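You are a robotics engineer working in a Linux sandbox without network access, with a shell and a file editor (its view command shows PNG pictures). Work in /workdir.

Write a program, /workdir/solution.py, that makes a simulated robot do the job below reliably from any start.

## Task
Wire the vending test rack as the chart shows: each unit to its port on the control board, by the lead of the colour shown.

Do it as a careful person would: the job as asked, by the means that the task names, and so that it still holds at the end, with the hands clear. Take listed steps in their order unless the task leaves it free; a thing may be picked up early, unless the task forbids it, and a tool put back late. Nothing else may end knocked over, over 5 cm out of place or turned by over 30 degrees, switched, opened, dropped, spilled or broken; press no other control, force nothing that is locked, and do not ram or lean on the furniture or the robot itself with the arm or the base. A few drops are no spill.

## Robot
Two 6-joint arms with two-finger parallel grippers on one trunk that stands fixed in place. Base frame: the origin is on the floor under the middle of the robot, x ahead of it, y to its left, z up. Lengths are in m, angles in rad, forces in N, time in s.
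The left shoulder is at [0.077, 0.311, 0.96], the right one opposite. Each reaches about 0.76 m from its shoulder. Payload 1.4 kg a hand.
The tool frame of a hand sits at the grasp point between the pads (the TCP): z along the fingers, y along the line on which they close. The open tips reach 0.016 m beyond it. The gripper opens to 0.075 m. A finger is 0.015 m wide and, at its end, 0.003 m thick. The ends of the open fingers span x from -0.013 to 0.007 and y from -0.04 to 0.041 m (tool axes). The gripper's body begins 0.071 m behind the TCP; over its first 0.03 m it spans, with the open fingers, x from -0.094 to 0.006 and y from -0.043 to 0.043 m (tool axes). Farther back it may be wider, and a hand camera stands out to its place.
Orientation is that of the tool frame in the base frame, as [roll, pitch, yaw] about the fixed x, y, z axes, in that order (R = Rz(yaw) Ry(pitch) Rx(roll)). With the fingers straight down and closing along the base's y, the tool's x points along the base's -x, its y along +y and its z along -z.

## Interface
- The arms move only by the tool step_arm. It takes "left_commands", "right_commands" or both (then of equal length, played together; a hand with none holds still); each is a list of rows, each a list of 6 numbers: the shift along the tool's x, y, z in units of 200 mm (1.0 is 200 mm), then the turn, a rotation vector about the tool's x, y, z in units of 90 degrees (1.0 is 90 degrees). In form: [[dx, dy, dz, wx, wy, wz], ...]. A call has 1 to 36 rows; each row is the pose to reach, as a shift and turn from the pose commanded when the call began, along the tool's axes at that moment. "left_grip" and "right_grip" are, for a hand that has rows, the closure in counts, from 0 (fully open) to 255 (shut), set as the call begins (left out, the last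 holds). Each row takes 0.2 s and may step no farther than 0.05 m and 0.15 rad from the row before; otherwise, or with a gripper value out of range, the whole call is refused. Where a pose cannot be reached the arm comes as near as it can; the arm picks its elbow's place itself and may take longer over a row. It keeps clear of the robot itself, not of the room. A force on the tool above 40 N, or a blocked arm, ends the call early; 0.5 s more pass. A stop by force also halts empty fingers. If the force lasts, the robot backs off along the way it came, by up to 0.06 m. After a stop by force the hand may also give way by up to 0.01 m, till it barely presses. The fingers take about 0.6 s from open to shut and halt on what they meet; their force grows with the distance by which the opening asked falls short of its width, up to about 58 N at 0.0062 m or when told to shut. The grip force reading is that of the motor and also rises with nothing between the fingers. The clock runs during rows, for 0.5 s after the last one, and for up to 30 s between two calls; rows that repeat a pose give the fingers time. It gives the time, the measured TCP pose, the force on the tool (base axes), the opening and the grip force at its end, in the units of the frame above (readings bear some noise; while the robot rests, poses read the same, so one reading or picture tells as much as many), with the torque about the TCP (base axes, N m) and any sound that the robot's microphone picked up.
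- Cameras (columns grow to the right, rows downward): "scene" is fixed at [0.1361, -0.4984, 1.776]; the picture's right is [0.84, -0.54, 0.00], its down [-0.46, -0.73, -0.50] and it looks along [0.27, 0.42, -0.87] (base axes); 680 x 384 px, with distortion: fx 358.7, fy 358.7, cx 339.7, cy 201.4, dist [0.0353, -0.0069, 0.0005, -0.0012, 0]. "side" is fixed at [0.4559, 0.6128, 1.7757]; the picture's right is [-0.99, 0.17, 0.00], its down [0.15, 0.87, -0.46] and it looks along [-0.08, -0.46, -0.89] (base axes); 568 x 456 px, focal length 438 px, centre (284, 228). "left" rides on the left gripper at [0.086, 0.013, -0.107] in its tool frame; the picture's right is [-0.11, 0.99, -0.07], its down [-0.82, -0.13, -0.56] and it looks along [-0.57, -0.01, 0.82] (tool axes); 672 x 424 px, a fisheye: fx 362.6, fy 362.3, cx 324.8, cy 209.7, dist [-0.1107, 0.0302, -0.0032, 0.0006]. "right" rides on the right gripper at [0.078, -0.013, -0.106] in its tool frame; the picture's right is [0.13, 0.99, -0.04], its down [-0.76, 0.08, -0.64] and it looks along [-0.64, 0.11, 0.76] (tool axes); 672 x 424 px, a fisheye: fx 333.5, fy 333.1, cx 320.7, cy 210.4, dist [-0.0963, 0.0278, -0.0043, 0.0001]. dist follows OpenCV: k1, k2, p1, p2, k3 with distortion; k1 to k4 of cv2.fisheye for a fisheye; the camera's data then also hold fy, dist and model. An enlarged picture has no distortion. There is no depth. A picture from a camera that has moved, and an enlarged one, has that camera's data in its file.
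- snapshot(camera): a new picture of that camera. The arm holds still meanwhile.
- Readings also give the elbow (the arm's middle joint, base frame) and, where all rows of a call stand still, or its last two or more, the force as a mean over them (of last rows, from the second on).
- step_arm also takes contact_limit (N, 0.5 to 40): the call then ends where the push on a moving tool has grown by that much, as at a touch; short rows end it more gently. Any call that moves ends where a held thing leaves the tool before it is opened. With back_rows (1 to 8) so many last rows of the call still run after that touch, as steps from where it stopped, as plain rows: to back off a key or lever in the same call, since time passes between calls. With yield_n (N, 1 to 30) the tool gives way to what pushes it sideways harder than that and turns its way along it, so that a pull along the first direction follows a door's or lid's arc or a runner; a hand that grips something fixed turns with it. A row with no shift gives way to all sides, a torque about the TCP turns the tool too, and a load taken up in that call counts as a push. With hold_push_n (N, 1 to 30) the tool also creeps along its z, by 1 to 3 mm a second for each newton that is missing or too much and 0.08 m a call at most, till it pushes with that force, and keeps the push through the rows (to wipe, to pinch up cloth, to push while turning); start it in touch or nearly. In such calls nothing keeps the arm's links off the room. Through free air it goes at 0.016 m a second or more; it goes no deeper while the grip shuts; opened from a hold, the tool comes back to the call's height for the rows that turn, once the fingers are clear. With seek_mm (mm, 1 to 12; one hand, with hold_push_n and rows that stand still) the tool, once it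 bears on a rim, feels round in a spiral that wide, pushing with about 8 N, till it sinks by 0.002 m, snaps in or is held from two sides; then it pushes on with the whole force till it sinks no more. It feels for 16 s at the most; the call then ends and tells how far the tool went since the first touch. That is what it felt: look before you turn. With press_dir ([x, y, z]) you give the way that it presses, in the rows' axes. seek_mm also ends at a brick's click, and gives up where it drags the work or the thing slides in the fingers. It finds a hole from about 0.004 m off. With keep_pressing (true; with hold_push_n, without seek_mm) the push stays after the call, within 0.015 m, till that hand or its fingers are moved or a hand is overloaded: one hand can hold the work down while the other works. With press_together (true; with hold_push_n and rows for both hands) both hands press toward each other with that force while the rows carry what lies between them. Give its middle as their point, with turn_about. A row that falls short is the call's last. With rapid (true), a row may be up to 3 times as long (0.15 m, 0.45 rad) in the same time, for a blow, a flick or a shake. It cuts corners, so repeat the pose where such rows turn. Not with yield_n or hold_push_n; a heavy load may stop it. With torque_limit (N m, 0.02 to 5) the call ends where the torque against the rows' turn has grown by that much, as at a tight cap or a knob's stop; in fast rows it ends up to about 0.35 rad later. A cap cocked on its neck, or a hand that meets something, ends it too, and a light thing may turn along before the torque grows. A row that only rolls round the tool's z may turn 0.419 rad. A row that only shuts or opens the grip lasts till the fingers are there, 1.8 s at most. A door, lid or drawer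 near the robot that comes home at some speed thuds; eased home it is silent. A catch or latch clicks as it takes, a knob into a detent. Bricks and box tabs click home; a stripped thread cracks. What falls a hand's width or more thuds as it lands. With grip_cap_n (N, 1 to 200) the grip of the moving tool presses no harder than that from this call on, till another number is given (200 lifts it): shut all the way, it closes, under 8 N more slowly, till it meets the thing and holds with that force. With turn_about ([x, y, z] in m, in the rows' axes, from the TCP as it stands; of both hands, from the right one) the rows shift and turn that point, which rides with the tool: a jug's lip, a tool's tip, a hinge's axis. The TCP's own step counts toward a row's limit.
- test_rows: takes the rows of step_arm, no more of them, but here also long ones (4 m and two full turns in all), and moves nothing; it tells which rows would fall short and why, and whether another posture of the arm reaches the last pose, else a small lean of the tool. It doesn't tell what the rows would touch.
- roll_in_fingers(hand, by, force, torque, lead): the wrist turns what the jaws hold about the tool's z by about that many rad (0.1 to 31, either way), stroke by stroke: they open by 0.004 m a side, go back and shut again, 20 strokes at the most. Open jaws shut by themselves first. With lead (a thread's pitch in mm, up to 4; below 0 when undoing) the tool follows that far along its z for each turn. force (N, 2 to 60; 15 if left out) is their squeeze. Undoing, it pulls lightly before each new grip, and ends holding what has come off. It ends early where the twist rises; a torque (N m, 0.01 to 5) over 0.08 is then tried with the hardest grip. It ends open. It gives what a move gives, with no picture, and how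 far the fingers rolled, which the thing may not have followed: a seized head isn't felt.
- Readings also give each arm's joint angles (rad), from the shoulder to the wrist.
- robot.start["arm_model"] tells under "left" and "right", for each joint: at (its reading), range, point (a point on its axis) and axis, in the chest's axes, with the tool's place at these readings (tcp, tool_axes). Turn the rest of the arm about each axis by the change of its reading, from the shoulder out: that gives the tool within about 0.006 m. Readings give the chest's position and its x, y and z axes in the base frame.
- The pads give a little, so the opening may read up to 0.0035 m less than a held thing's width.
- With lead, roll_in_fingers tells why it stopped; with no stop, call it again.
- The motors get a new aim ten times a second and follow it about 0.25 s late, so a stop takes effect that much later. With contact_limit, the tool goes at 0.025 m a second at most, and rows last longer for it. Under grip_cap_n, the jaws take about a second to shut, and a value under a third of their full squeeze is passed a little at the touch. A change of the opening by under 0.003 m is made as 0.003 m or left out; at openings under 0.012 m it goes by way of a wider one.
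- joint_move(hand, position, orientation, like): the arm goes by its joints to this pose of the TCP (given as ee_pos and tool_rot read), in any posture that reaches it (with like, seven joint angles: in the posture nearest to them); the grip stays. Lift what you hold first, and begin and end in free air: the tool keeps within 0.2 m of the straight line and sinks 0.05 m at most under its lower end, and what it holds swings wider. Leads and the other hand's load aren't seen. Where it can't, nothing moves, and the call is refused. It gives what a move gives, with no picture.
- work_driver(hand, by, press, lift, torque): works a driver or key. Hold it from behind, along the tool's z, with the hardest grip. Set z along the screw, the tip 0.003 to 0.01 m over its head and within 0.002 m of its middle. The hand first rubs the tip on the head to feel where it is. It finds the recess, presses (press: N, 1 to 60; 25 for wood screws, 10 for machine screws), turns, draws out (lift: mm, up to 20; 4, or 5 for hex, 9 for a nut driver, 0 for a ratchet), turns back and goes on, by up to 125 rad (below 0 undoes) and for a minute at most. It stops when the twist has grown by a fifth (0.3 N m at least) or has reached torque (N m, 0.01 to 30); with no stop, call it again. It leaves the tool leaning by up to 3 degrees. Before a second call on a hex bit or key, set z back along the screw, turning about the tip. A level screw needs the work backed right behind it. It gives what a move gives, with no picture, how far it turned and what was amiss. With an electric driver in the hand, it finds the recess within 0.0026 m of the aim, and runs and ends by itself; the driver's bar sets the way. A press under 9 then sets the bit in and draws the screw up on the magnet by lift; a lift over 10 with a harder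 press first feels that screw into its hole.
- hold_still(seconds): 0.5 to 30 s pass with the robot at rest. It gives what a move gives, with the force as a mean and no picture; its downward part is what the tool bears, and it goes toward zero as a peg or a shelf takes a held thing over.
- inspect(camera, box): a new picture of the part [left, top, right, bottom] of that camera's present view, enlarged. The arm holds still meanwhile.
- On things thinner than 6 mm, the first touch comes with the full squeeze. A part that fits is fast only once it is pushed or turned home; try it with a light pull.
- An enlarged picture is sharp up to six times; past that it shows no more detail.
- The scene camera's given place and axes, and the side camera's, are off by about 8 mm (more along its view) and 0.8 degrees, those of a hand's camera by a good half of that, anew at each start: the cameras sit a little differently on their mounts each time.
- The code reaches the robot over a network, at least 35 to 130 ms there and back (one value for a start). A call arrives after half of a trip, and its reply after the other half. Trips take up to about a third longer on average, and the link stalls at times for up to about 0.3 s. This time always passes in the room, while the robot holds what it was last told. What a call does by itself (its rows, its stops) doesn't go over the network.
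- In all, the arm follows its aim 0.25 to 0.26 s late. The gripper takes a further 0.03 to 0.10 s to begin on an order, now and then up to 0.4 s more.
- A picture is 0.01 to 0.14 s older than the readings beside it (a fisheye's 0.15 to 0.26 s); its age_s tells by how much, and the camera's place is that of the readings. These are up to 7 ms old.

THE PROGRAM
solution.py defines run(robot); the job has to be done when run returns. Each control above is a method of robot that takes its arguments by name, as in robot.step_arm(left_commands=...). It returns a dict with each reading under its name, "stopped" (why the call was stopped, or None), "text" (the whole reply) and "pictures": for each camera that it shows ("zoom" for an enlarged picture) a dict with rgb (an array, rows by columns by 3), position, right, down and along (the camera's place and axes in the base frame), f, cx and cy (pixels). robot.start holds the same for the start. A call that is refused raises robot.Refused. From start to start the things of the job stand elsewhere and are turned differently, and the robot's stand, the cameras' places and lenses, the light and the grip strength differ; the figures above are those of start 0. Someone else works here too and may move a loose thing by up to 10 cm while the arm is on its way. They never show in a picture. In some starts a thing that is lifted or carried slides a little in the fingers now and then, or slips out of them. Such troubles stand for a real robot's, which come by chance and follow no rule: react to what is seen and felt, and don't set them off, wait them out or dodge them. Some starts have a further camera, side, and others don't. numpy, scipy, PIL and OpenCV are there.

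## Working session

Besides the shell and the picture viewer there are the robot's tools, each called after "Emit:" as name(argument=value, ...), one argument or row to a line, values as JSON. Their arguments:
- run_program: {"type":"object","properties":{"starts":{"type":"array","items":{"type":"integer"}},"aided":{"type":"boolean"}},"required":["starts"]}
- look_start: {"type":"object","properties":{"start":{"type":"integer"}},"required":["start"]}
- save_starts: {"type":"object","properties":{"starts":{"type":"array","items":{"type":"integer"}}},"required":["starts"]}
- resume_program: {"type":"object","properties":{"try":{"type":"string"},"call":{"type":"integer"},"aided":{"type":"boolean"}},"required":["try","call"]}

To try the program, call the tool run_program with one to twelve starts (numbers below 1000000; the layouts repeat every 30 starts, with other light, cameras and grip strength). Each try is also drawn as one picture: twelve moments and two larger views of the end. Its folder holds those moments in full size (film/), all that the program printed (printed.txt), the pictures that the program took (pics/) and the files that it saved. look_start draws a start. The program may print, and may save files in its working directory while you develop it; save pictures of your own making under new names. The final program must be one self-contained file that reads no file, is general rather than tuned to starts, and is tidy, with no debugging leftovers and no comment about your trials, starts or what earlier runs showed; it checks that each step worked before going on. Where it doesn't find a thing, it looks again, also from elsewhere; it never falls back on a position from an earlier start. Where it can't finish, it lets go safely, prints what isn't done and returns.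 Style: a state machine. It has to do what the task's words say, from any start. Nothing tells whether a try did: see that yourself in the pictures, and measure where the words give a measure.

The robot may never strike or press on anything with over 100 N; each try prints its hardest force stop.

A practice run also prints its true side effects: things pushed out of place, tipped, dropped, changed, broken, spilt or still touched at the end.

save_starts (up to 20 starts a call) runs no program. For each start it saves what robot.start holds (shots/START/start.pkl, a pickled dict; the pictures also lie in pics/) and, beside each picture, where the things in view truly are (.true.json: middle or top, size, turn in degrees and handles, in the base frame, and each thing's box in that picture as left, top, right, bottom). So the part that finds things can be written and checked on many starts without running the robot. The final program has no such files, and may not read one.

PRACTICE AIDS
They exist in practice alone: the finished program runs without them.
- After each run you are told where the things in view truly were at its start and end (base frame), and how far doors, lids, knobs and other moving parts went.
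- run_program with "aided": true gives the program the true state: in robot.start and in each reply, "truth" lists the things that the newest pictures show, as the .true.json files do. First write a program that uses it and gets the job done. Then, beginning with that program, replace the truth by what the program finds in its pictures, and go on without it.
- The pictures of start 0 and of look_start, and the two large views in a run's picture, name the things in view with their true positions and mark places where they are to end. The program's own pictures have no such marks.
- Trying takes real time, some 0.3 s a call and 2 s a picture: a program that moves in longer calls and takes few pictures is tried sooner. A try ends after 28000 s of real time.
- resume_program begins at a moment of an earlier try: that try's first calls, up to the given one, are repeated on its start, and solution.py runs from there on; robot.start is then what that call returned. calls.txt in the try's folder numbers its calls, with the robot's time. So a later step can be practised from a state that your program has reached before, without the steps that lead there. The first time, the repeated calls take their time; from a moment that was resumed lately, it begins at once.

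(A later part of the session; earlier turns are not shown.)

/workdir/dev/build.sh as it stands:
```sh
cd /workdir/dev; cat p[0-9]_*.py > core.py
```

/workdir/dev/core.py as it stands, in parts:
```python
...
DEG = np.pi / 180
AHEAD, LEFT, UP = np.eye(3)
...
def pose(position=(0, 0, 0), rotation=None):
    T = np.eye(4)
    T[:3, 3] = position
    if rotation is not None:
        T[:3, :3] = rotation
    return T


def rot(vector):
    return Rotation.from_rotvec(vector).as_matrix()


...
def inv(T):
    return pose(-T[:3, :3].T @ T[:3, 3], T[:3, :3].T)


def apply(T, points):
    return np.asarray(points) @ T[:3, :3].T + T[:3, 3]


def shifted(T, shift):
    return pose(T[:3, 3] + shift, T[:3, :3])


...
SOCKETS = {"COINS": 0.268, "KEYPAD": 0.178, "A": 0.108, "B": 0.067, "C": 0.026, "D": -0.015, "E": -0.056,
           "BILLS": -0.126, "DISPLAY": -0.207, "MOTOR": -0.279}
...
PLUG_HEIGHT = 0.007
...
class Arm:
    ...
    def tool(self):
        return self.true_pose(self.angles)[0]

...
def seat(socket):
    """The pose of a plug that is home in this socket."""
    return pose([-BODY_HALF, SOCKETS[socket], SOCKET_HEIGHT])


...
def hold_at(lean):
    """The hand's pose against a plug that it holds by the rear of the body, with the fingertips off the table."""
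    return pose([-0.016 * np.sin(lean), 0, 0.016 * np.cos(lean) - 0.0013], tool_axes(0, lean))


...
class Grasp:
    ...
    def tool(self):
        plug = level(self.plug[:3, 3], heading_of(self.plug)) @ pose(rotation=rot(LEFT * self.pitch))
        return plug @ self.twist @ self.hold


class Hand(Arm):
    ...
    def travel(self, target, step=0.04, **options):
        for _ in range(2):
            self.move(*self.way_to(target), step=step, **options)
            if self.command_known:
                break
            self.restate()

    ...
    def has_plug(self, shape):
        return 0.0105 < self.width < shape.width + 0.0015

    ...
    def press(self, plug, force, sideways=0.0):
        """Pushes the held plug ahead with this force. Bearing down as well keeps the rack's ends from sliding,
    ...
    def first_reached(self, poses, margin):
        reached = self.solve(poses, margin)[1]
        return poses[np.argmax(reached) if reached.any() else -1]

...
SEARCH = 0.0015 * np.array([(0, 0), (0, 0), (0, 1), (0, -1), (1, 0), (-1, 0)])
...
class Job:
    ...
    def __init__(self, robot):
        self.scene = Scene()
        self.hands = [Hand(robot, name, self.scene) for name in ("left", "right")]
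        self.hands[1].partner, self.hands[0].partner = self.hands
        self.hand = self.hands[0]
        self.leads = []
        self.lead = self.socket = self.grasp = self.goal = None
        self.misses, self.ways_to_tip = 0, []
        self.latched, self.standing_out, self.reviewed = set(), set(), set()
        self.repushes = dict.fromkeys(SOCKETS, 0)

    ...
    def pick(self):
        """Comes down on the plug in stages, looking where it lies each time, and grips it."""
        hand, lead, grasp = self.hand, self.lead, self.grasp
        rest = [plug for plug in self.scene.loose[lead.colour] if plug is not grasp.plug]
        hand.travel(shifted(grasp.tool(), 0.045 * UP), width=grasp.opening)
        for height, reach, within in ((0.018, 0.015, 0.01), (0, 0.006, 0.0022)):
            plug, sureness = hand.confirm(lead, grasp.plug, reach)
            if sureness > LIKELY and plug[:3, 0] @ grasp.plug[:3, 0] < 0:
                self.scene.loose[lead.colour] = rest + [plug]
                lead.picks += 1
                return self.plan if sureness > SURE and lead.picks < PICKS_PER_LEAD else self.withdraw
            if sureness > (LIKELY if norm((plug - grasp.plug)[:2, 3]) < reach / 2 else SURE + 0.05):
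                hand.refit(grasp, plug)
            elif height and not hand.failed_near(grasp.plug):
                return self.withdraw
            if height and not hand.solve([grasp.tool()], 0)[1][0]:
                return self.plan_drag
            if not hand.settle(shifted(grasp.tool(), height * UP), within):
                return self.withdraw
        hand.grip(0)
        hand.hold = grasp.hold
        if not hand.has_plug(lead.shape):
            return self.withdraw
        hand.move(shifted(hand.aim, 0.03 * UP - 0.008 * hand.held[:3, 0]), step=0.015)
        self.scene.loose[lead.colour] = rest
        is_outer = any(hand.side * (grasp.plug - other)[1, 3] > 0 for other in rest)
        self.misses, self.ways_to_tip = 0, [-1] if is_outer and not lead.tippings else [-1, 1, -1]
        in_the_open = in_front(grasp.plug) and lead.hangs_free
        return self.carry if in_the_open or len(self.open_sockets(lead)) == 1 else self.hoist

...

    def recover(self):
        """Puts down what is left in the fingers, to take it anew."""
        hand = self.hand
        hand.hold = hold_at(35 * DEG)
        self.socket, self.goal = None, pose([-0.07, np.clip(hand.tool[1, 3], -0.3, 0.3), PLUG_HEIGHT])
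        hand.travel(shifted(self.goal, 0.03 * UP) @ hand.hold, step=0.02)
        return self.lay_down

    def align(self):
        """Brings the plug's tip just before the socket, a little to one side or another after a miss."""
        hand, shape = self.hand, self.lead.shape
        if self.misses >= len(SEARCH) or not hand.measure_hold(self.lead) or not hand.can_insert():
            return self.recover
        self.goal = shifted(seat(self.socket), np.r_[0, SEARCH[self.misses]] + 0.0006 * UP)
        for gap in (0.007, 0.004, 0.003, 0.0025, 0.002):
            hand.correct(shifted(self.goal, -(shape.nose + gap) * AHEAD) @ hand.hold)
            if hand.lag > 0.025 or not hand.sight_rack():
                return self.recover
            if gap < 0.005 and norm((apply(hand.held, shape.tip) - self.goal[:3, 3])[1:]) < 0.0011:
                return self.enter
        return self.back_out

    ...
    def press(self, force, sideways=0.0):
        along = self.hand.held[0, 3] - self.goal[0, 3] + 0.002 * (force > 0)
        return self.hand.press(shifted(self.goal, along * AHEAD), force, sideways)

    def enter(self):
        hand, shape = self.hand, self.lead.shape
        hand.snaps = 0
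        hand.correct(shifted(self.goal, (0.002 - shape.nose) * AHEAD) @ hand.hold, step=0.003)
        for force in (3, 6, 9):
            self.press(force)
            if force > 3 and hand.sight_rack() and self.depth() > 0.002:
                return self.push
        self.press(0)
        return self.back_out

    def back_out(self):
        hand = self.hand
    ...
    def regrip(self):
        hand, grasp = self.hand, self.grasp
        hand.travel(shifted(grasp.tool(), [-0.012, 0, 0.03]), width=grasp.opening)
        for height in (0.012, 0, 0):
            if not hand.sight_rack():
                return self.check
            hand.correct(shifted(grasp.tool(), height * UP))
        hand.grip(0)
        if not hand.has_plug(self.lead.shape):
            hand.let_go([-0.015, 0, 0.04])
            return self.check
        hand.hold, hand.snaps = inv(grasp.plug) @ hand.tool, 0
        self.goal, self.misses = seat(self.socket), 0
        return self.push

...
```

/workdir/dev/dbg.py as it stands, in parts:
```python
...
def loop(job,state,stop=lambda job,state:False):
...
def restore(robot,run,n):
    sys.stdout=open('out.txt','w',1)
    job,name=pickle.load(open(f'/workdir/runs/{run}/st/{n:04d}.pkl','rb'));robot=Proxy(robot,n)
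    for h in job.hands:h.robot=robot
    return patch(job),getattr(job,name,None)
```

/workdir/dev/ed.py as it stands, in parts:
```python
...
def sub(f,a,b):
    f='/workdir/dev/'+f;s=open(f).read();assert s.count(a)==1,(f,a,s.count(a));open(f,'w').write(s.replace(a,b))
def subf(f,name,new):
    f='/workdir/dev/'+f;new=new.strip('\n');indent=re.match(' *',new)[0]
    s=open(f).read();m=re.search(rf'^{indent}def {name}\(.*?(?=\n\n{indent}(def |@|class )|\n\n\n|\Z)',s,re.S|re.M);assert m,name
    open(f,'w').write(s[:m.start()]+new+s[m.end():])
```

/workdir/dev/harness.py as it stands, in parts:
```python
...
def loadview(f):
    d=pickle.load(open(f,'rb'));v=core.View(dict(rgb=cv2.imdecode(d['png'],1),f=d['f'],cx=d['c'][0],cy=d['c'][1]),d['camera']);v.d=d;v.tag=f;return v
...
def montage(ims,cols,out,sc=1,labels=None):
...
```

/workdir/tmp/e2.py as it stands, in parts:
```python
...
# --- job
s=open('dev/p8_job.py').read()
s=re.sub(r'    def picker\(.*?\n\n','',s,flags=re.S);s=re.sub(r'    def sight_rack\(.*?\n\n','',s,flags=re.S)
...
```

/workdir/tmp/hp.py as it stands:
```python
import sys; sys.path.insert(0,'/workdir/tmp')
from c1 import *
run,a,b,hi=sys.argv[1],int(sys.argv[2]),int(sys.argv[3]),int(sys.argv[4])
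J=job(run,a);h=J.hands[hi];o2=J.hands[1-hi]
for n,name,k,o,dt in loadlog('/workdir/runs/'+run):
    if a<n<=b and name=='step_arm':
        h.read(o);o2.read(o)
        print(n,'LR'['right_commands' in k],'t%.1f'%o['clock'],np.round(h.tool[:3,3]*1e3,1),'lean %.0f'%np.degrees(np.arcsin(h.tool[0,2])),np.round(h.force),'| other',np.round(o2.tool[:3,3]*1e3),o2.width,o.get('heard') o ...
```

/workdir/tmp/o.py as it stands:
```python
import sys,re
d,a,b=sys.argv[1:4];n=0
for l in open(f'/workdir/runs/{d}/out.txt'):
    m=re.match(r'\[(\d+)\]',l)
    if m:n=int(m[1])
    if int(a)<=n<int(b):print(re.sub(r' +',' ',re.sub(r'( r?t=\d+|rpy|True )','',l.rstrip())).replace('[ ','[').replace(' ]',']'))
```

```bash
cd /workdir && python3 tmp/o.py 048_start304 296 335; python3 tmp/o.py 048_start311 258 325;  python3 - <<'E'
import sys,glob;sys.path.insert(0,'/workdir/dev')
from harness import *
fs=[]
for d,lo,hi in(('304',300,316),('311',262,277),('311',286,301),('303',400,412)):
    f=[f for f in sorted(glob.glob(f'/workdir/runs/048_start{d}/v/*.pkl')) if lo<=int(f.split('/')[-1][:4])<=hi and ('confirm' in f or 'measure' in f)]
    fs+=f[:4]
vs=[loadview(f) for f in fs]
ims=[cv2.resize(v.rgb[::-1,::-1],(380,int(380*v.rgb.shape[0]/v.rgb.shape[1])),interpolation=cv2.INTER_AREA) for v in vs]
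montage(ims,4,'/workdir/tmp/m.png',labels=[f.split('start')[1][:3]+' '+f.split('/')[-1][:-4] for f in fs]);print(len(fs))
E
```

```text
[297] CHECK yellow B ([-110.9 229.4 13.] [0. 17. 169.], [-12.2 65.9 45.] [0. 0. 0.])
 sight_rack W [523.6 38.4 735.2] [-0.1 0.1 -5.3]
 in_socket [-12.8 67.1 45.] [0.3 0.2 0.2]
[300] CHOOSE_LEAD yellow B ([-110.9 229.4 13.] [0. 17. 169.], [-12.2 65.9 45.] [0. 0. 0.])
[300] LOCATE yellow B
 sight_rack W [524. 38.6 735.7] [-0.1 0.1 -5.4]
[304] PLAN yellow B ([-110.9 229.4 13.] [0. 17. 169.], [-12.2 65.9 45.] [0. 0. 0.])
 plan_grasp (twist [0. 0. 0.] hold [-10.3 0. 11.] [180. 40. 180.] open 0.040 plug [-110.6 229.4 12.7] [90.1 -20.5 79.9], [-13. 268. 45.] [0. 0. 0.])
[304] PICK yellow COINS
 confirm ([-112.3 228.6 14.8] [90.4 -16.9 78.8], 0.94)
 settle [-0.6 0.2 0.6]
 confirm ([-112.2 229.3 11.4] [0. 0. 78.8], 0.00)
 settle [0.2 -0.6 0.8]
[311] CARRY yellow COINS
 sight_rack [-50.5 265.6 60.3] [-0.2 -0.5 0.]
 measure_hold False w 0.0171 [-10.3 0. 11.] [180. 40. 180.]
[315] ALIGN yellow COINS
 measure_hold False w 0.0171 [-10.3 0. 11.] [180. 40. 180.]
[316] RECOVER yellow COINS
[317] LAY_DOWN yellow None
[320] CHOOSE_LEAD yellow None ([-87.4 255. 7.] [0. -1. 67.], [-12.2 65.9 45.] [0. 0. 0.])
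[320] LOCATE yellow None
 sight_rack W [523.4 36.8 736.] [-0.1 0.1 -5.6]
[324] PLAN yellow None ([-87.4 255. 7.] [0. -1. 67.], [-12.2 65.9 45.] [0. 0. 0.])
 plan_grasp (twist [0. 0. 0.] hold [-10.3 0. 11.] [180. 40. 180.] open 0.040 plug [-86. 256.7 3.7] [0.5 1.2 67.1], [-13. 268. 45.] [0. 0. 0.])
[324] PICK yellow COINS
 confirm ([-89.6 256. 8.5] [0.5 0. 67.2], 0.94)
 settle [-0.9 0.7 0.5]
 confirm ([-88.4 256.3 8.7] [0.5 -0.2 67.2], 0.93)
 settle [-0.6 -0.3 0.4]
[331] CARRY yellow COINS
 sight_rack [-50.5 263.8 59.8] [-0.2 -0. -0.]
 measure_hold w 0.0171 [-9.6 -0.6 11.2] [-179.9 39.7 -179.8]
[258] CHECK yellow B ([-121. 233. 14.] [0. 24. 173.], [-11. 65.9 45.] [0. 0. 0.])
 sight_rack W [504.5 11.1 746.1] [-0.1 0.2 -4.6]
 in_socket [-13. 66.2 45.] [-0.1 0.3 -0.1]
[261] CHOOSE_LEAD yellow B ([-121. 233. 14.] [0. 24. 173.], [-11. 65.9 45.] [0. 0. 0.])
[261] LOCATE yellow B
 sight_rack W [504.9 9.5 747.] [-0.1 0.2 -5.]
[265] PLAN yellow B ([-121. 233. 14.] [0. 24. 173.], [-11. 65.9 45.] [0. 0. 0.])
 plan_grasp (twist [0. 0. 0.] hold [-10.3 0. 11.] [180. 40. 180.] open 0.040 plug [-121. 233.5 11.3] [91.2 -15.2 82.2], [-13. 268. 45.] [0. 0. 0.])
[265] PICK yellow COINS
 confirm ([-124.3 230.6 14.] [90.5 -16.6 82.1], 0.79)
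 settle [-1.3 1.8 -0.4]
 confirm ([-126.8 230.8 1.3] [0. 0. 67.1], 0.00)
 settle [1. -0.6 0.4]
[272] CARRY yellow COINS
 sight_rack [-51.3 265.2 61.4] [-0.2 -0.2 0.1]
 measure_hold False w 0.013 [-10.3 0. 11.] [180. 40. 180.]
[276] ALIGN yellow COINS
 measure_hold False w 0.013 [-10.3 0. 11.] [180. 40. 180.]
[277] RECOVER yellow COINS
[278] LAY_DOWN yellow None
[281] CHOOSE_LEAD yellow None ([-74. 270.2 14.] [0. 24. 155.], [-11.1 66.9 45.] [0. 0. -1.])
[281] LOCATE yellow None
 sight_rack W [504.3 7.9 746.8] [-0.1 0.2 -5.2]
 confirm ([-75.2 265.9 2.2] [-8.9 -2.3 58.6], 0.54)
 confirm ([-72.8 273.5 4.5] [93.4 -10.2 63.8], 0.87)
[289] PLAN yellow None ([-74. 270.2 14.] [0. 24. 155.], [-11.1 66.9 45.] [0. 0. -1.])
 plan_grasp (twist [0. 0. 0.] hold [-10.3 0. 11.] [180. 40. 180.] open 0.040 plug [-72.8 273.5 4.5] [93.4 -10.2 63.8], [-13. 268. 45.] [0. 0. 0.])
[289] PICK yellow COINS
 confirm ([-78. 271.2 15.3] [90.5 -22.7 65.7], 0.91)
 settle [-0.1 1.9 -0.4]
 confirm ([-68.7 285.3 4.1] [-3.7 -6. 61.6], 0.45)
 settle [0.1 -0.6 0.9]
[296] CARRY yellow COINS
 sight_rack [-52.4 264.5 56.5] [-0.3 0.4 -0.2]
 measure_hold False w 0.013 [-10.3 0. 11.] [180. 40. 180.]
[300] ALIGN yellow COINS
 measure_hold False w 0.013 [-10.3 0. 11.] [180. 40. 180.]
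[301] RECOVER yellow COINS
[302] LAY_DOWN yellow None
[305] CHOOSE_LEAD yellow None ([-63.8 257.1 7.] [0. 1. 106.], [-11.1 66.9 45.] [0. 0. -1.])
[305] LOCATE yellow None
 sight_rack W [504.4 8.3 747.] [-0.1 0.2 -5.2]
[309] PLAN yellow None ([-63.2 250.1 7.] [-0. 3. 105.], [-11.1 66.9 45.] [0. 0. -1.])
 plan_grasp (twist -1.] [-13. 0. -24.] hold [-10.3 0. 11.] [180. 40. 180.] open 0.040 plug [-62.8 248.7 5.3] [-0.2 -6.3 105.5], [-13. 268. 45.] [0. 0. 0.])
[309] PICK yellow COINS
 confirm ([-66.9 249.6 6.5] [0.1 -3.2 104.8], 0.91)
 settle [-0.9 0.3 0.2]
 confirm ([-65.9 248.6 8.6] [0. -3.4 104.5], 0.12)
 settle [0.5 1.1 4.]
[318] CARRY yellow COINS
 sight_rack [-52.5 264.1 56.3] [-0.2 0.5 0.1]
 measure_hold w 0.017 [-14.4 -0.1 9.7] [179.3 41.7 179.9]
[322] ALIGN yellow COINS
 measure_hold w 0.017 [-14.7 0. 9.9] [180. 41.5 -179.7]
 sight_rack [-32.2 268.1 45.3] [0.2 0. -0.3]
 sight_rack [-28.9 268.4 46.] [0.1 -0.2 -0.1]
14
```

View /workdir/tmp/m.png

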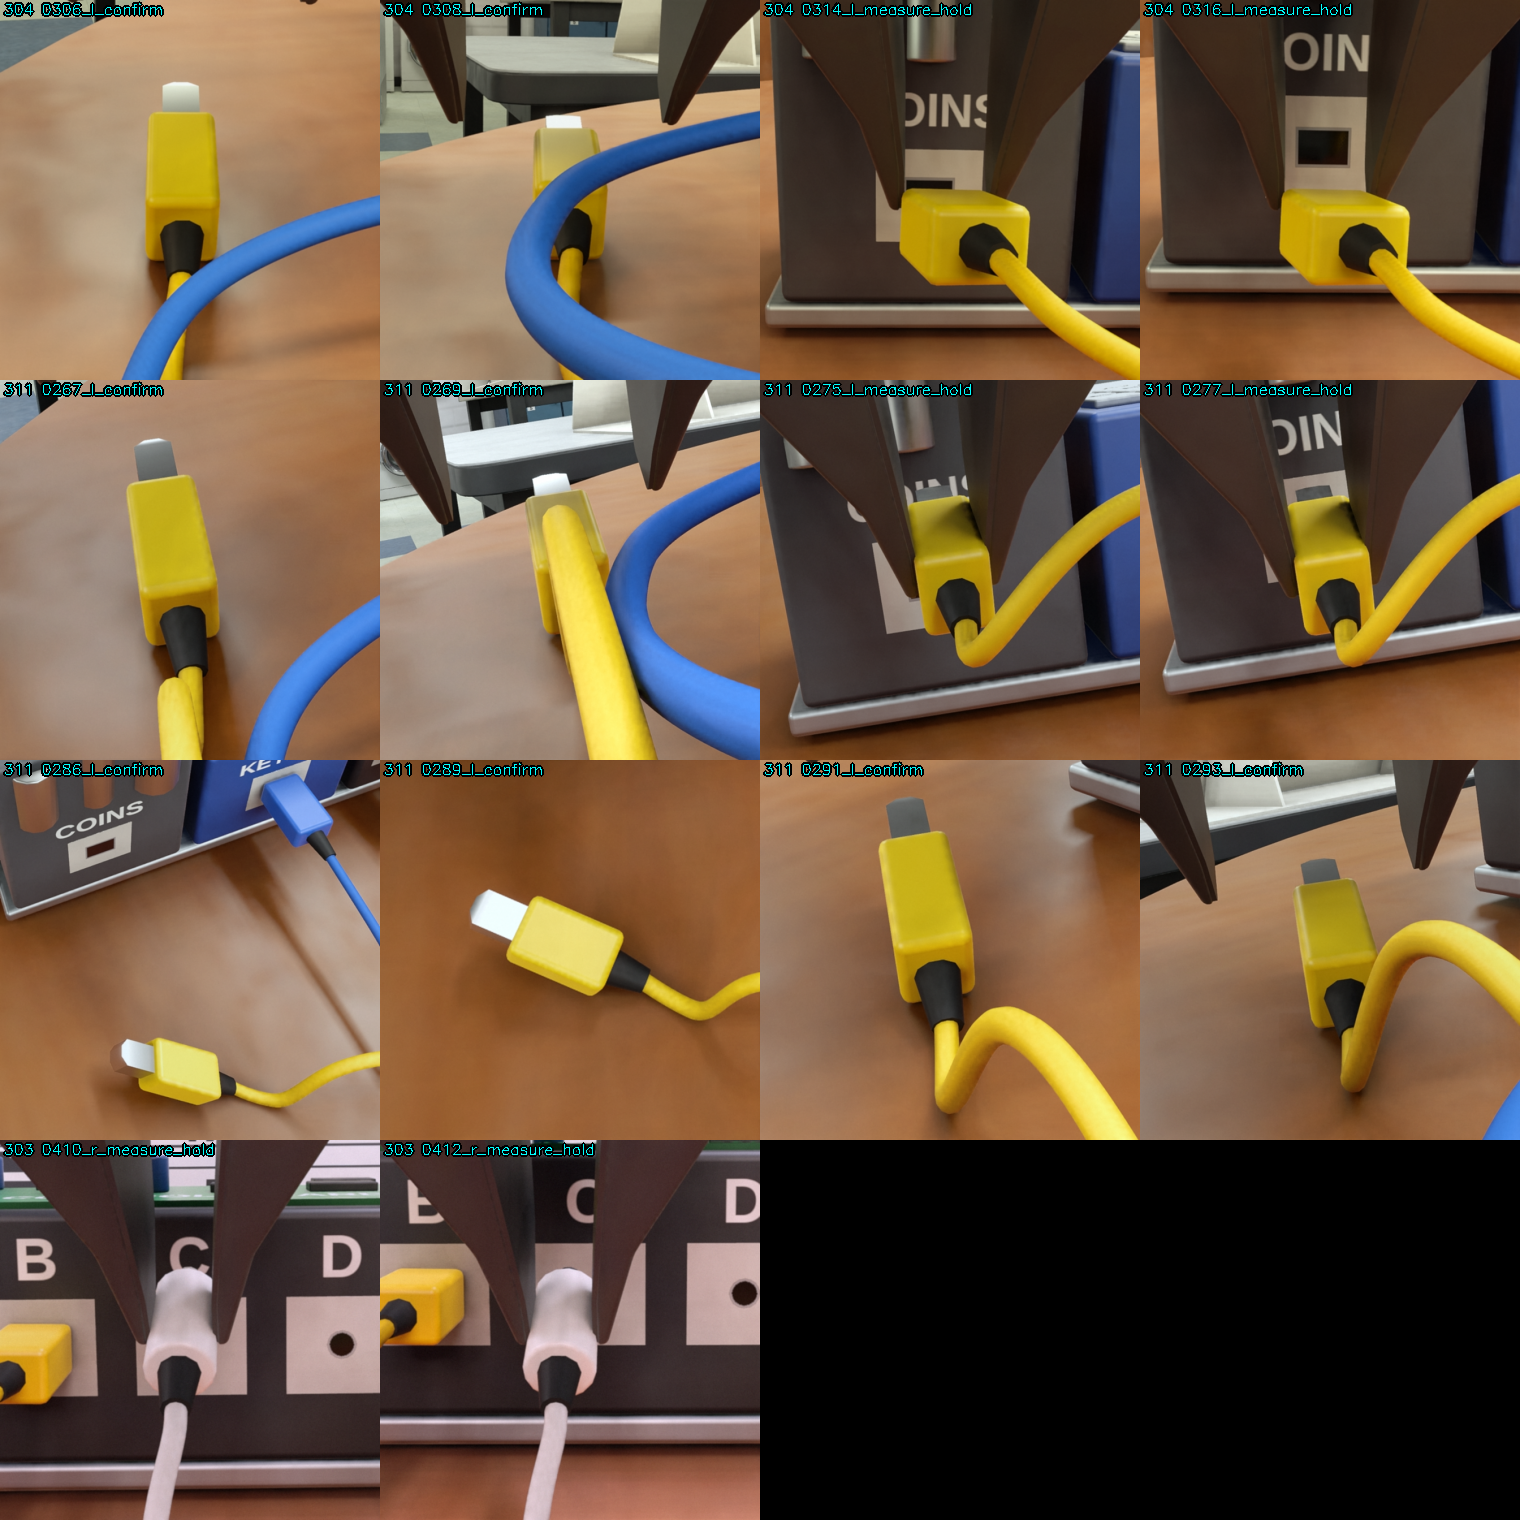

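```bash
cd /workdir && python3 tmp/o.py 048_start309 160 276 | cut -c1-170; python3 - <<'E'
import sys,glob;sys.path.insert(0,'/workdir/dev')
from harness import *
fs=[f for f in sorted(glob.glob(f'/workdir/runs/048_start309/v/*.pkl')) if 165<=int(f.split('/')[-1][:4])<=272 and ('measure' in f)]
vs=[loadview(f) for f in fs]
ims=[cv2.resize(v.rgb[::-1,::-1],(380,int(380*v.rgb.shape[0]/v.rgb.shape[1])),interpolation=cv2.INTER_AREA) for v in vs]
montage(ims,4,'/workdir/tmp/m.png',labels=[f.split('start')[1][:3]+' '+f.split('/')[-1][:-4] for f in fs]);print(len(fs))
E
```

```text
[163] PLAN green E ([-12. -57.2 45.] [0. 0. 0.], [-53.8 -178.7 7.] [0. 0. -36.])
 plan_grasp (twist [0. 0. 0.] hold [-10.9 0. 10.4] [180. 43. 180.] open 0.040 plug [-53. -176.2 3.5] [2.7 0.7 -36.4], [-13. -126. 45.] [0. 0. 0.])
[163] PICK green BILLS
 confirm ([-58.2 -174. 6.8] [-0.6 -0.3 -36.], 0.91)
 settle [1.7 0.4 -0.5]
 confirm ([-55.9 -175.4 7.2] [-0.1 -1. -35.9], 0.85)
 settle [-0.1 0.1 -0.7]
[170] CARRY green BILLS
 sight_rack [-51.6 -125.9 56.6] [-0.1 0.3 0.4]
 measure_hold w 0.0171 [-9.7 -0.6 9.8] [179.6 43.5 179.3]
[174] ALIGN green BILLS
 measure_hold w 0.0171 [-9.9 -0.5 9.8] [179.8 43.5 179.3]
 sight_rack [-28.9 -125.3 48.1] [0.3 -0.4 -0.3]
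 sight_rack [-29.3 -126.1 46.] [0. 0.1 0.1]
[179] ENTER green BILLS ([-12.1 -56.2 45.] [0. 0. 0.], [-28.6 -126.8 46.] [0. -1. -0.])
 press None F 3 read [-2.9 0.7 -0.1] enc [-23.8 -128. 44.7] [-0.4 0.4 -0.2] w 0.0171
 press None F 6 read [-8.2 -0.9 0.6] enc [-23. -128.7 45.2] [-0.4 0. -0.3] w 0.0171
 sight_rack [-24.7 -127.2 44.3] [-0.4 0. -0.]
 press None F 9 read [-9.4 -0.2 -0.] enc [-23.8 -127.9 44.5] [-0.5 -0.2 -0.2] w 0.0171
 sight_rack [-24.7 -127.2 44.3] [-0.4 -0.2 0.]
 press None F 0 read [-0.1 0.8 -0.7] enc [-28.2 -125.7 41.6] [-0.5 0.7 0.4] w 0.0171
[186] BACK_OUT green BILLS
[187] ALIGN green BILLS
 measure_hold w 0.0171 [-9.5 -0.4 9.7] [-179.5 43.5 179.8]
 sight_rack [-30. -129.6 47.9] [0.1 -0.3 -0.7]
 sight_rack [-26.4 -125.4 51.3] [0.5 -0.7 -0.5]
 sight_rack [-28.3 -125.3 45.1] [-0. 0.1 0.2]
[194] ENTER green BILLS ([-12.1 -56.2 45.] [0. 0. 0.], [-27.6 -126.8 45.] [0. -1. -0.])
 press None F 3 read [-4.6 -0.6 -0.3] enc [-23.2 -125.8 46.5] [-0.1 0. 0.1] w 0.0171
 press None F 6 read [-8.1 -1.5 0.9] enc [-22.2 -126.6 47.2] [-0.2 -0.1 0.2] w 0.0171
 sight_rack [-25.1 -123.3 46.4] [-0.2 -0.1 0.6]
 press None F 9 read [-11. -0.2 1.] enc [-24. -124.1 46.8] [-0.2 -0.3 0.5] w 0.0171
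 sight_rack [-25. -123.3 46.4] [-0.2 -0.3 0.6]
 press None F 0 read [0.9 2.5 -0.6] enc [-28.5 -121.9 43.2] [0.1 0.3 0.8] w 0.0171
[201] BACK_OUT green BILLS
[202] ALIGN green BILLS
 measure_hold w 0.0171 [-9.8 -0.4 9.8] [-179.4 43.4 179.9]
 sight_rack [-29.2 -129.7 48.8] [0. -0.2 -0.8]
 sight_rack [-28. -127.6 50.6] [0.2 -0.2 -0.6]
 sight_rack [-27.3 -125.2 49.5] [0.2 -0.2 0.1]
 sight_rack [-27.4 -125.3 47.1] [-0. 0.2 0.1]
[211] ENTER green BILLS ([-12.1 -56.2 45.] [0. 0. 0.], [-26.6 -126.8 47.] [0. -1. -0.])
 press None F 3 read [-2.9 -0.5 3.6] enc [-23.1 -126.3 46.4] [-0.3 0. 0.1] w 0.0171
 press None F 6 read [-2.2 2.2 -0.3] enc [-21.8 -127.2 47.4] [-0.3 0. -0.] w 0.0171
 sight_rack [-24.8 -123.8 46.5] [-0.2 0. 0.6]
 press None F 9 read [-9.7 -0.7 -0.7] enc [-24. -124.7 46.7] [-0.3 -0. 0.4] w 0.0171
 sight_rack [-24.8 -123.8 46.6] [-0.3 -0. 0.5]
 press None F 0 read [2. 2.6 -1.4] enc [-27.7 -122.4 44.6] [-0.1 0.5 0.8] w 0.0171
[218] BACK_OUT green BILLS
[219] ALIGN green BILLS
 measure_hold w 0.0171 [-9.7 -0.4 9.8] [-179.2 43.4 -180.]
 sight_rack [-27.8 -129.3 51.5] [0.2 -0.6 -0.8]
 sight_rack [-29.4 -127.3 43.5] [-0. 0.3 -0.3]
 sight_rack [-27.6 -125.7 44.5] [0.2 -0. -0.1]
[226] ENTER green BILLS ([-12.1 -56.2 45.] [0. 0. 0.], [-27.6 -126.8 44.] [0. -1. -0.])
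 press None F 3 read [-3.9 -1. -0.6] enc [-23.1 -126.6 44.3] [-0.1 -0.3 -0.] w 0.0171
 press None F 6 read [-7.6 -1.3 -0.] enc [-22.3 -127.6 45.8] [-0.3 -0.1 0.] w 0.0171
 sight_rack [-24.9 -123.8 44.6] [-0.2 -0.1 0.5]
 press None F 9 read [-11.7 -0.4 -1.1] enc [-24.1 -125. 45.] [-0.4 -0.3 0.3] w 0.0171
 sight_rack [-24.9 -123.9 44.5] [-0.3 -0.2 0.5]
 press None F 0 read [1.7 2. 0.] enc [-28.7 -122.1 41.8] [-0.1 0.3 0.7] w 0.0171
[233] BACK_OUT green BILLS
[234] ALIGN green BILLS
 measure_hold w 0.0171 [-9.8 -0.4 9.8] [-179.3 43.4 -179.5]
 sight_rack [-30.3 -129. 45.7] [-0. 0. -0.8]
 sight_rack [-26.4 -125. 50.4] [0.4 -0.4 -0.5]
 sight_rack [-26.7 -123.7 49.3] [0. -0.4 0.3]
 sight_rack [-27.7 -124. 45.3] [-0.2 -0.1 0.3]
[243] ENTER green BILLS ([-12.1 -56.2 45.] [0. 0. 0.], [-27.7 -124.8 45.] [0. -1. 1.])
 press None F 3 read [-3.1 0.5 0.4] enc [-23.5 -123.8 45.6] [-0.1 -0.1 -0.] w 0.0171
 press None F 6 read [-7.8 -0.5 0.5] enc [-22.6 -124.7 46.3] [-0.2 -0.3 0.1] w 0.0171
 sight_rack [-24.8 -121.8 45.1] [-0.2 -0.2 0.5]
 press None F 9 read [-10.7 0.2 0.1] enc [-23.6 -122.9 45.6] [-0.2 -0.4 0.3] w 0.0171
 sight_rack [-24.8 -121.8 45.2] [-0.1 -0.4 0.5]
 press None F 0 read [-3.7 -2. -0.4] enc [-28.5 -121.6 42.] [-0.4 0.5 0.5] w 0.0171
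[250] BACK_OUT green BILLS
[251] ALIGN green BILLS
 measure_hold w 0.0171 [-9.7 -0.4 9.8] [-179.3 43.5 179.9]
 sight_rack [-33. -130.2 44.7] [-0.1 0.5 -0.2]
 sight_rack [-26.6 -126. 50.7] [0.5 -0.7 -0.1]
 sight_rack [-26.7 -127.1 48.3] [0.4 -0.5 -0.2]
 sight_rack [-27.3 -127.6 45.] [0. -0.1 -0.1]
[260] ENTER green BILLS ([-12.1 -56.2 45.] [0. 0. -1.], [-26.6 -128.8 45.] [0. 0. 0.])
 press None F 3 read [-4.9 -0.3 -0.5] enc [-22.6 -127.6 45.9] [0.4 -0.1 -0.] w 0.0171
 press None F 6 read [-6.7 -0.8 -1.1] enc [-18.9 -127.8 46.3] [0.2 -0.7 -0.3] w 0.0171
 sight_rack [-20.7 -125.9 45.4] [0.3 -0.7 0.2]
[264] PUSH green BILLS
 press None F 10 read [-12.3 -2.4 -4.5] enc [-16.5 -126.6 45.9] [0.4 -1. -0.1] w 0.0171
 press None F 12 read [-14.8 -1.6 0.9] enc [-14.5 -127.5 45.5] [0.2 -0.9 -0.] w 0.0171
 !! right None snap [-20.2 -128.2 55.8] [-179.6 44.4 179.6] [-15.8 -0.9 0.8]
 press None F 14 snap read [-15.8 -0.9 0.8] enc [-10.3 -127.8 46.1] [0.2 -0.9 -0.1] w 0.0171
 press None F 3 snap read [-7.3 -1. -0.1] enc [-12.9 -125.4 44.3] [-0. -0. 0.5] w 0.0171
 press None F -2 snap read [3.6 1.6 -1.1] enc [-14.8 -123.1 43.9] [0.1 0.2 0.8] w 0.0171
 press None F 0 snap read [2.2 1.5 -0.5] enc [-14. -124.1 44.] [0.2 0. 0.5] w 0.0171
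[272] CHECK green BILLS ([-12.1 -56.2 45.] [0. 0. -1.], [-11.6 -127.2 45.] [0. 0. 0.])
 sight_rack W [532.7 55.4 735.3] [0. 0.1 -1.4]
 in_socket [-13.1 -126.2 45.] [-0.5 0.9 0.1]
[275] CHOOSE_LEAD green BILLS ([-12.1 -56.2 45.] [0. 0. -1.], [-11.6 -127.2 45.] [0. 0. 0.])
7
```

View /workdir/tmp/m.png

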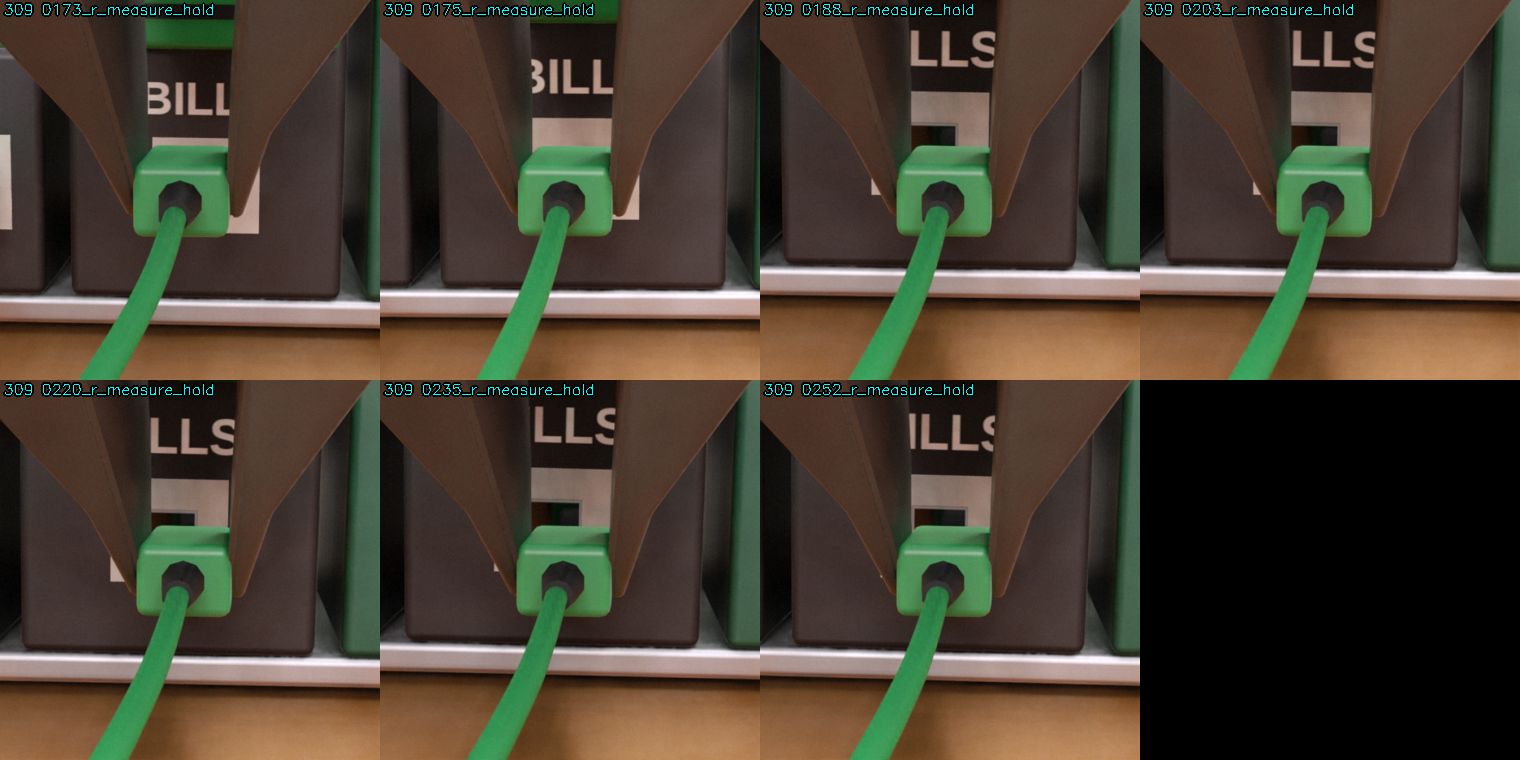

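```bash
cd /workdir && python3 - <<'E'
import sys;sys.path.insert(0,'dev')
from ed import *
sub('p8_job.py','''        self.misses, self.ways_to_tip = 0, []
''','''        self.misses, self.drift, self.ways_to_tip = 0, 0, []
''')
sub('p8_job.py','''        self.misses, self.ways_to_tip = 0, [-1] if is_outer and not lead.tippings else [-1, 1, -1]
''','''        self.misses = self.drift = 0
        self.ways_to_tip = [-1] if is_outer and not lead.tippings else [-1, 1, -1]
''')
sub('p8_job.py','''np.r_[0, SEARCH[self.misses]] + 0.0006 * UP)''','''np.r_[0, SEARCH[self.misses] - 0.6 * self.drift] + 0.0006 * UP)''')
sub('p8_job.py','''                return self.push
        self.press(0)
        return self.back_out
''','''                return self.push
        self.drift = np.clip(apply(hand.held, shape.tip) - self.goal[:3, 3], -0.003, 0.003)[1:]
        self.press(0)
        return self.back_out
''')
sub('p8_job.py','''        self.goal, self.misses = seat(self.socket), 0
''','''        self.goal, self.misses, self.drift = seat(self.socket), 0, 0
''')
subf('p8_job.py','recover','''    def recover(self):
        """Puts down what is left in the fingers, to take it anew. A plug held on edge is rolled toward its cable."""
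        hand, shape = self.hand, self.lead.shape
        hand.hold = hold_at(35 * DEG)
        self.socket, self.goal = None, pose([-0.07, np.clip(hand.tool[1, 3], -0.3, 0.3), PLUG_HEIGHT])
        if hand.has_plug(shape) and hand.width < shape.width - 0.003:
            way = np.sign(self.goal[1, 3] - SOCKETS[self.lead.port] - self.lead.span / 2)
            rolled = [self.goal @ pose(0.009 * UP, rot(AHEAD * way * roll * DEG)) @ hand.hold for roll in (45, 30, 0)]
            self.goal = hand.first_reached(rolled, 0.03) @ inv(hand.hold)
        hand.travel(shifted(self.goal, 0.03 * UP) @ hand.hold, step=0.02)
        return self.lay_down
''')
E
sh dev/build.sh; awk 'length>120' dev/core.py; cat dev/p6_scene.py; cat tmp/c1.py; cat dev/ed.py
```

```text
# ---------------------------------------------------------------------------------------------- room for the hand

FINGER_PROFILE = np.array([[-0.094, -0.070], [-0.094, -0.061], [-0.077, -0.057], [-0.057, -0.047], [-0.040, -0.033],
                           [-0.023, -0.015], [-0.013, 0], [0, 0.016], [0.006, 0.016], [0.006, 0], [0.006, -0.02],
                           [0.006, -0.045], [0.006, -0.070]])


def hand_spheres(arm, width):
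    """Middles (in the tool's frame) and radii of spheres that stand for fingers, gripper body and camera."""
    profile = np.concatenate([FINGER_PROFILE, (FINGER_PROFILE[1:] + FINGER_PROFILE[:-1]) / 2])
    fingers = [[x, sign * (width / 2 + np.interp(-z, [-0.016, 0, 0.06], [0.003, 0.006, 0.025])), z, 0]
               for x, z in profile for sign in (-1, 1)]
    body = itertools.product((-0.072, -0.044, -0.016), (-0.022, 0.022), (-0.093, -0.125), [0.024])
    wrist = [[-0.044, 0, z, 0.04] for z in (-0.16, -0.2, -0.24)] + [[-0.135, 0, -0.17, 0.055]]
    camera = np.linspace([*apply(arm.mount, [0, 0, -0.02]), 0.024], [0, 0, -0.13, 0.012], 5)
    spheres = np.array([*fingers, *body, *wrist, *camera])
    return spheres[:, :3], spheres[:, 3]


def box_distance(points, frame, boxes):
    """The distance from each point to the nearest of these boxes (below zero: inside it)."""
    local = apply(inv(frame), points).astype(np.float32)
    nearest = np.inf
    for low, high in boxes.astype(np.float32):
        out = np.maximum(low - local, local - high)
        nearest = np.minimum(nearest, norm(np.maximum(out, 0)) + np.minimum(out.max(-1), 0))
    return nearest


def seat(socket):
    """The pose of a plug that is home in this socket."""
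    return pose([-BODY_HALF, SOCKETS[socket], SOCKET_HEIGHT])


class Scene:
    """What is known of the things round the rack."""

    def __init__(self):
        self.chart = None
        self.table_middle, self.table_radius = np.zeros(3), 1.0
        self.loose = {colour: [] for colour in INKS}
        self.filled = set()

    def fixtures(self):
        chart = [] if self.chart is None else [(self.chart, CHART_SHEET)]
        return [(np.eye(4), RACK_PARTS), *chart, *[(seat(socket), PLUG_BOX) for socket in self.filled]]

    def others(self, plug):
        return [other for plugs in self.loose.values() for other in plugs if other is not plug]

    def inside_edge(self, places):
        return self.table_radius - norm((places - self.table_middle)[..., :2])

    def on_bare_table(self, places):
        return (self.inside_edge(places) > 0) & (box_distance(places, np.eye(4), RACK_PARTS) > 0.004)

    def hidden(self, view, places):
        """Which places are behind the rack or the chart as this camera sees them."""
        hidden = np.zeros(len(places), bool)
        for frame, boxes in self.fixtures():
            local = apply(inv(frame), places)[:, None]
            sight = apply(inv(frame), view.camera[:3, 3]) - local
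            crossings = (boxes.transpose(1, 0, 2)[:, None] - local) / np.where(sight == 0, 1e-9, sight)
            hidden |= (np.maximum(crossings.min(0).max(-1), 0) < np.minimum(crossings.max(0).min(-1), 1)).any(1)
        return hidden

    def room(self, arm, poses, width, plugs=()):
        """The gap between the hand, at each of these poses, and the rack, the chart and the plugs."""
        middles, radii = hand_spheres(arm, width)
        poses = np.asarray(poses)
        points = middles @ poses[:, :3, :3].transpose(0, 2, 1) + poses[:, None, :3, 3]
        things = self.fixtures() + [(plug, PLUG_BOX) for plug in plugs]
        gaps = [box_distance(points, *thing) for thing in things] + [points[..., 2] + 0.02 * (radii == 0)]
        return (np.min(gaps, 0) - radii).min(1)

    def carry_over(self, change):
        """Moves all that is known into the frame of a rack that stands elsewhere."""
        self.chart = None if self.chart is None else change @ self.chart
        self.table_middle = apply(change, self.table_middle)
        self.loose = {colour: [change @ plug for plug in plugs] for colour, plugs in self.loose.items()}


import sys,glob; sys.path.insert(0,'/workdir/dev')
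from harness import *
from core import *
def job(run,n):
    fs=[f for f in sorted(glob.glob(f'/workdir/runs/{run}/st/*.pkl')) if int(f[-8:-4])<=n];return pickle.load(open(fs[-1],'rb'))[0]
if __name__=='__main__':
  run=sys.argv[1];L={l[0]:l for l in loadlog('/workdir/runs/'+run)}
  for n in map(int,sys.argv[2:]):
    J=job(run,n);h=J.hand;h.read(L[n][3]);T=h.tool
    m,r=hand_spheres(h,h.width);P=apply(T,m)
    print(n,show(T),'cam',np.round((T@h.mount)[:3,3],3),'view',np.round((T@h.mount)[:3,2],2),np.round(h.force,1),'lag',np.round((h.aim-T)[:3,3]*1e3))
    for nm,(f,b) in zip(('rack','chart'),J.scene.fixtures()):
        g=box_distance(P,f,b)-r;k=np.argmin(g);print('    ',nm,round(float(g[k]),4),m[k],r[k],end='')
    print()
  print('mount',h.mount[:3,3],'chart',show(J.scene.chart))
import re
def sub(f,a,b):
    f='/workdir/dev/'+f;s=open(f).read();assert s.count(a)==1,(f,a,s.count(a));open(f,'w').write(s.replace(a,b))
def subf(f,name,new):
    f='/workdir/dev/'+f;new=new.strip('\n');indent=re.match(' *',new)[0]
    s=open(f).read();m=re.search(rf'^{indent}def {name}\(.*?(?=\n\n{indent}(def |@|class )|\n\n\n|\Z)',s,re.S|re.M);assert m,name
    open(f,'w').write(s[:m.start()]+new+s[m.end():])
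```

```bash
cd /workdir && cat > solution.py <<'E'
import sys,time
sys.path.insert(0,'/workdir/dev')
import dbg,core
def run(robot):
    job,state=dbg.restore(robot,'048_start311',277)
    dbg.loop(job,state,lambda job,state:job.lead.colour!='yellow')
E
```

```text
(no output)
```

Emit:
resume_program(
  try="048_start311",
  call=277,
  aided=true,
)

```text
start 311: the program ran to its end; ended at 485 s after 149 calls; force stops 0; side effects: none; picture: runs/049_start311/film.png
truly, at the start (base frame, m): yellow lead middle [0.599, 0.347, 0.751]; yellow plug middle [0.68, 0.347, 0.756], turned -91.0 degrees; yellow plug middle [0.679, 0.277, 0.756], turned -91.0 degrees; blue lead middle [0.36, 0.035, 0.751]; blue plug middle [0.439, 0.074, 0.756], turned -87.0 degrees; blue plug middle [0.442, 0.004, 0.756], turned -87.0 degrees; green lead middle [0.356, -0.13, 0.751]; green plug middle [0.438, -0.097, 0.756], turned -91.0 degrees; green plug middle [0.436, -0.167, 0.756], turned -91.0 degrees; white lead middle [0.631, -0.279, 0.751]; white plug middle [0.745, -0.282, 0.756], turned -109.0 degrees; white plug middle [0.721, -0.348, 0.756], turned -110.0 degrees; red lead middle [0.614, -0.535, 0.75]; red plug middle [0.698, -0.449, 0.755], turned -61.0 degrees; red plug middle [0.732, -0.51, 0.756], turned -61.0 degrees; vending test rack middle [0.561, 0.005, 0.811], turned -95.0 degrees
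truly, at the end (base frame, m): yellow lead middle [0.44, 0.186, 0.787]; yellow plug middle [0.506, 0.077, 0.794], turned -96.0 degrees; yellow plug middle [0.524, 0.276, 0.793], turned -95.0 degrees; blue lead middle [0.435, 0.169, 0.783]; blue plug middle [0.516, 0.187, 0.793], turned -96.0 degrees; blue plug middle [0.509, 0.117, 0.793], turned -96.0 degrees; green lead middle [0.411, -0.073, 0.783]; green plug middle [0.494, -0.046, 0.794], turned -95.0 degrees; green plug middle [0.488, -0.116, 0.794], turned -95.0 degrees; white lead middle [0.631, -0.279, 0.751]; white plug middle [0.744, -0.282, 0.756], turned -109.0 degrees; white plug middle [0.721, -0.348, 0.756], turned -110.0 degrees; red lead middle [0.614, -0.535, 0.75]; red plug middle [0.698, -0.449, 0.755], turned -61.0 degrees; red plug middle [0.732, -0.51, 0.756], turned -61.0 degrees
```

```bash
cd /workdir && python3 tmp/o.py 049_start311 277 430 | grep -E "CHOOSE|RECOVER|measure_hold|WITHDRAW|!!" | cut -c1-150; python3 tmp/hp.py 049_start311 277 282 0; python3 - <<'E'
import sys,glob;sys.path.insert(0,'/workdir/dev')
from harness import *
fs=[f for f in sorted(glob.glob(f'/workdir/runs/049_start311/v/*.pkl')) if ('look_out' in f or 'measure' in f)][:16]
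vs=[loadview(f) for f in fs]
ims=[cv2.resize(v.rgb[::-1,::-1],(380,int(380*v.rgb.shape[0]/v.rgb.shape[1])),interpolation=cv2.INTER_AREA) for v in vs]
montage(ims,4,'/workdir/tmp/m.png',labels=[f.split('start')[1][:3]+' '+f.split('/')[-1][:-4] for f in fs]);print(len(fs))
E
```

```text
[277] RECOVER yellow COINS
[281] CHOOSE_LEAD yellow None ([-81.7 277.6 14.] [0. 24. 162.], [-11.1 66.9 45.] [0. 0. -1.])
 measure_hold False w 0.013 [-10.3 0. 11.] [180. 40. 180.]
 measure_hold False w 0.013 [-10.3 0. 11.] [180. 40. 180.]
[298] RECOVER yellow COINS
[302] CHOOSE_LEAD yellow None ([-80.5 275.7 14.] [0. 24. 156.], [-11.1 66.9 45.] [0. 0. -1.])
 measure_hold False w 0.013 [-10.3 0. 11.] [180. 40. 180.]
 measure_hold False w 0.013 [-10.3 0. 11.] [180. 40. 180.]
[319] RECOVER yellow COINS
[323] CHOOSE_LEAD yellow None ([-74.5 276.2 14.] [0. 24. 155.], [-11.1 66.9 45.] [0. 0. -1.])
 measure_hold False w 0.013 [-10.3 0. 11.] [180. 40. 180.]
 measure_hold False w 0.013 [-10.3 0. 11.] [180. 40. 180.]
[343] RECOVER yellow COINS
[347] CHOOSE_LEAD yellow None ([-84.8 278.3 14.] [0. 24. 158.], [-11.1 66.9 45.] [0. 0. -1.])
 measure_hold False w 0.0132 [-10.3 0. 11.] [180. 40. 180.]
 measure_hold False w 0.013 [-10.3 0. 11.] [180. 40. 180.]
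[366] RECOVER yellow COINS
[370] CHOOSE_LEAD yellow None ([-77.4 273.9 14.] [0. 24. 152.], [-11.1 66.9 45.] [0. 0. -1.])
 measure_hold False w 0.013 [-10.3 0. 11.] [180. 40. 180.]
 measure_hold False w 0.013 [-10.3 0. 11.] [180. 40. 180.]
[386] RECOVER yellow COINS
[390] CHOOSE_LEAD yellow None ([-71.3 273.5 61.] [0. 27. 176.], [-11.1 66.9 45.] [0. 0. -1.])
 measure_hold w 0.017 [-8.5 -0. 8.6] [-180. 41.4 -180.]
 measure_hold w 0.017 [-8.5 -0. 8.6] [-179.7 41.3 -179.9]
 !! left None snap [-20.3 267.5 55.7] [-179.4 42.3 -179.9] [-11.3 -0.9 -1.6]
[425] CHOOSE_LEAD yellow COINS ([-10.5 266.7 44.] [-0. 1. -0.], [-11.1 66.9 45.] [0. 0. -1.])
278 L t307.0 [-80.6 259.3  54.5] lean 35 [-2.  1.  0.] | other [-186. -478.  254.] 0.031 
279 L t308.2 [-79.3 259.6  27.4] lean 35 [-0.  1. -0.] | other [-186. -478.  254.] 0.031 
280 L t309.6 [-76.5 258.8  28.8] lean 35 [1. 1. 1.] | other [-186. -478.  254.] 0.031 
281 L t311.1 [-79.6 261.   73.9] lean 35 [ 0. -0. -1.] | other [-186. -478.  254.] 0.031 
282 L t314.1 [-71.  159.1 202.5] lean 22 [-1.  0. -1.] | other [-186. -478.  254.] 0.031 
16
```

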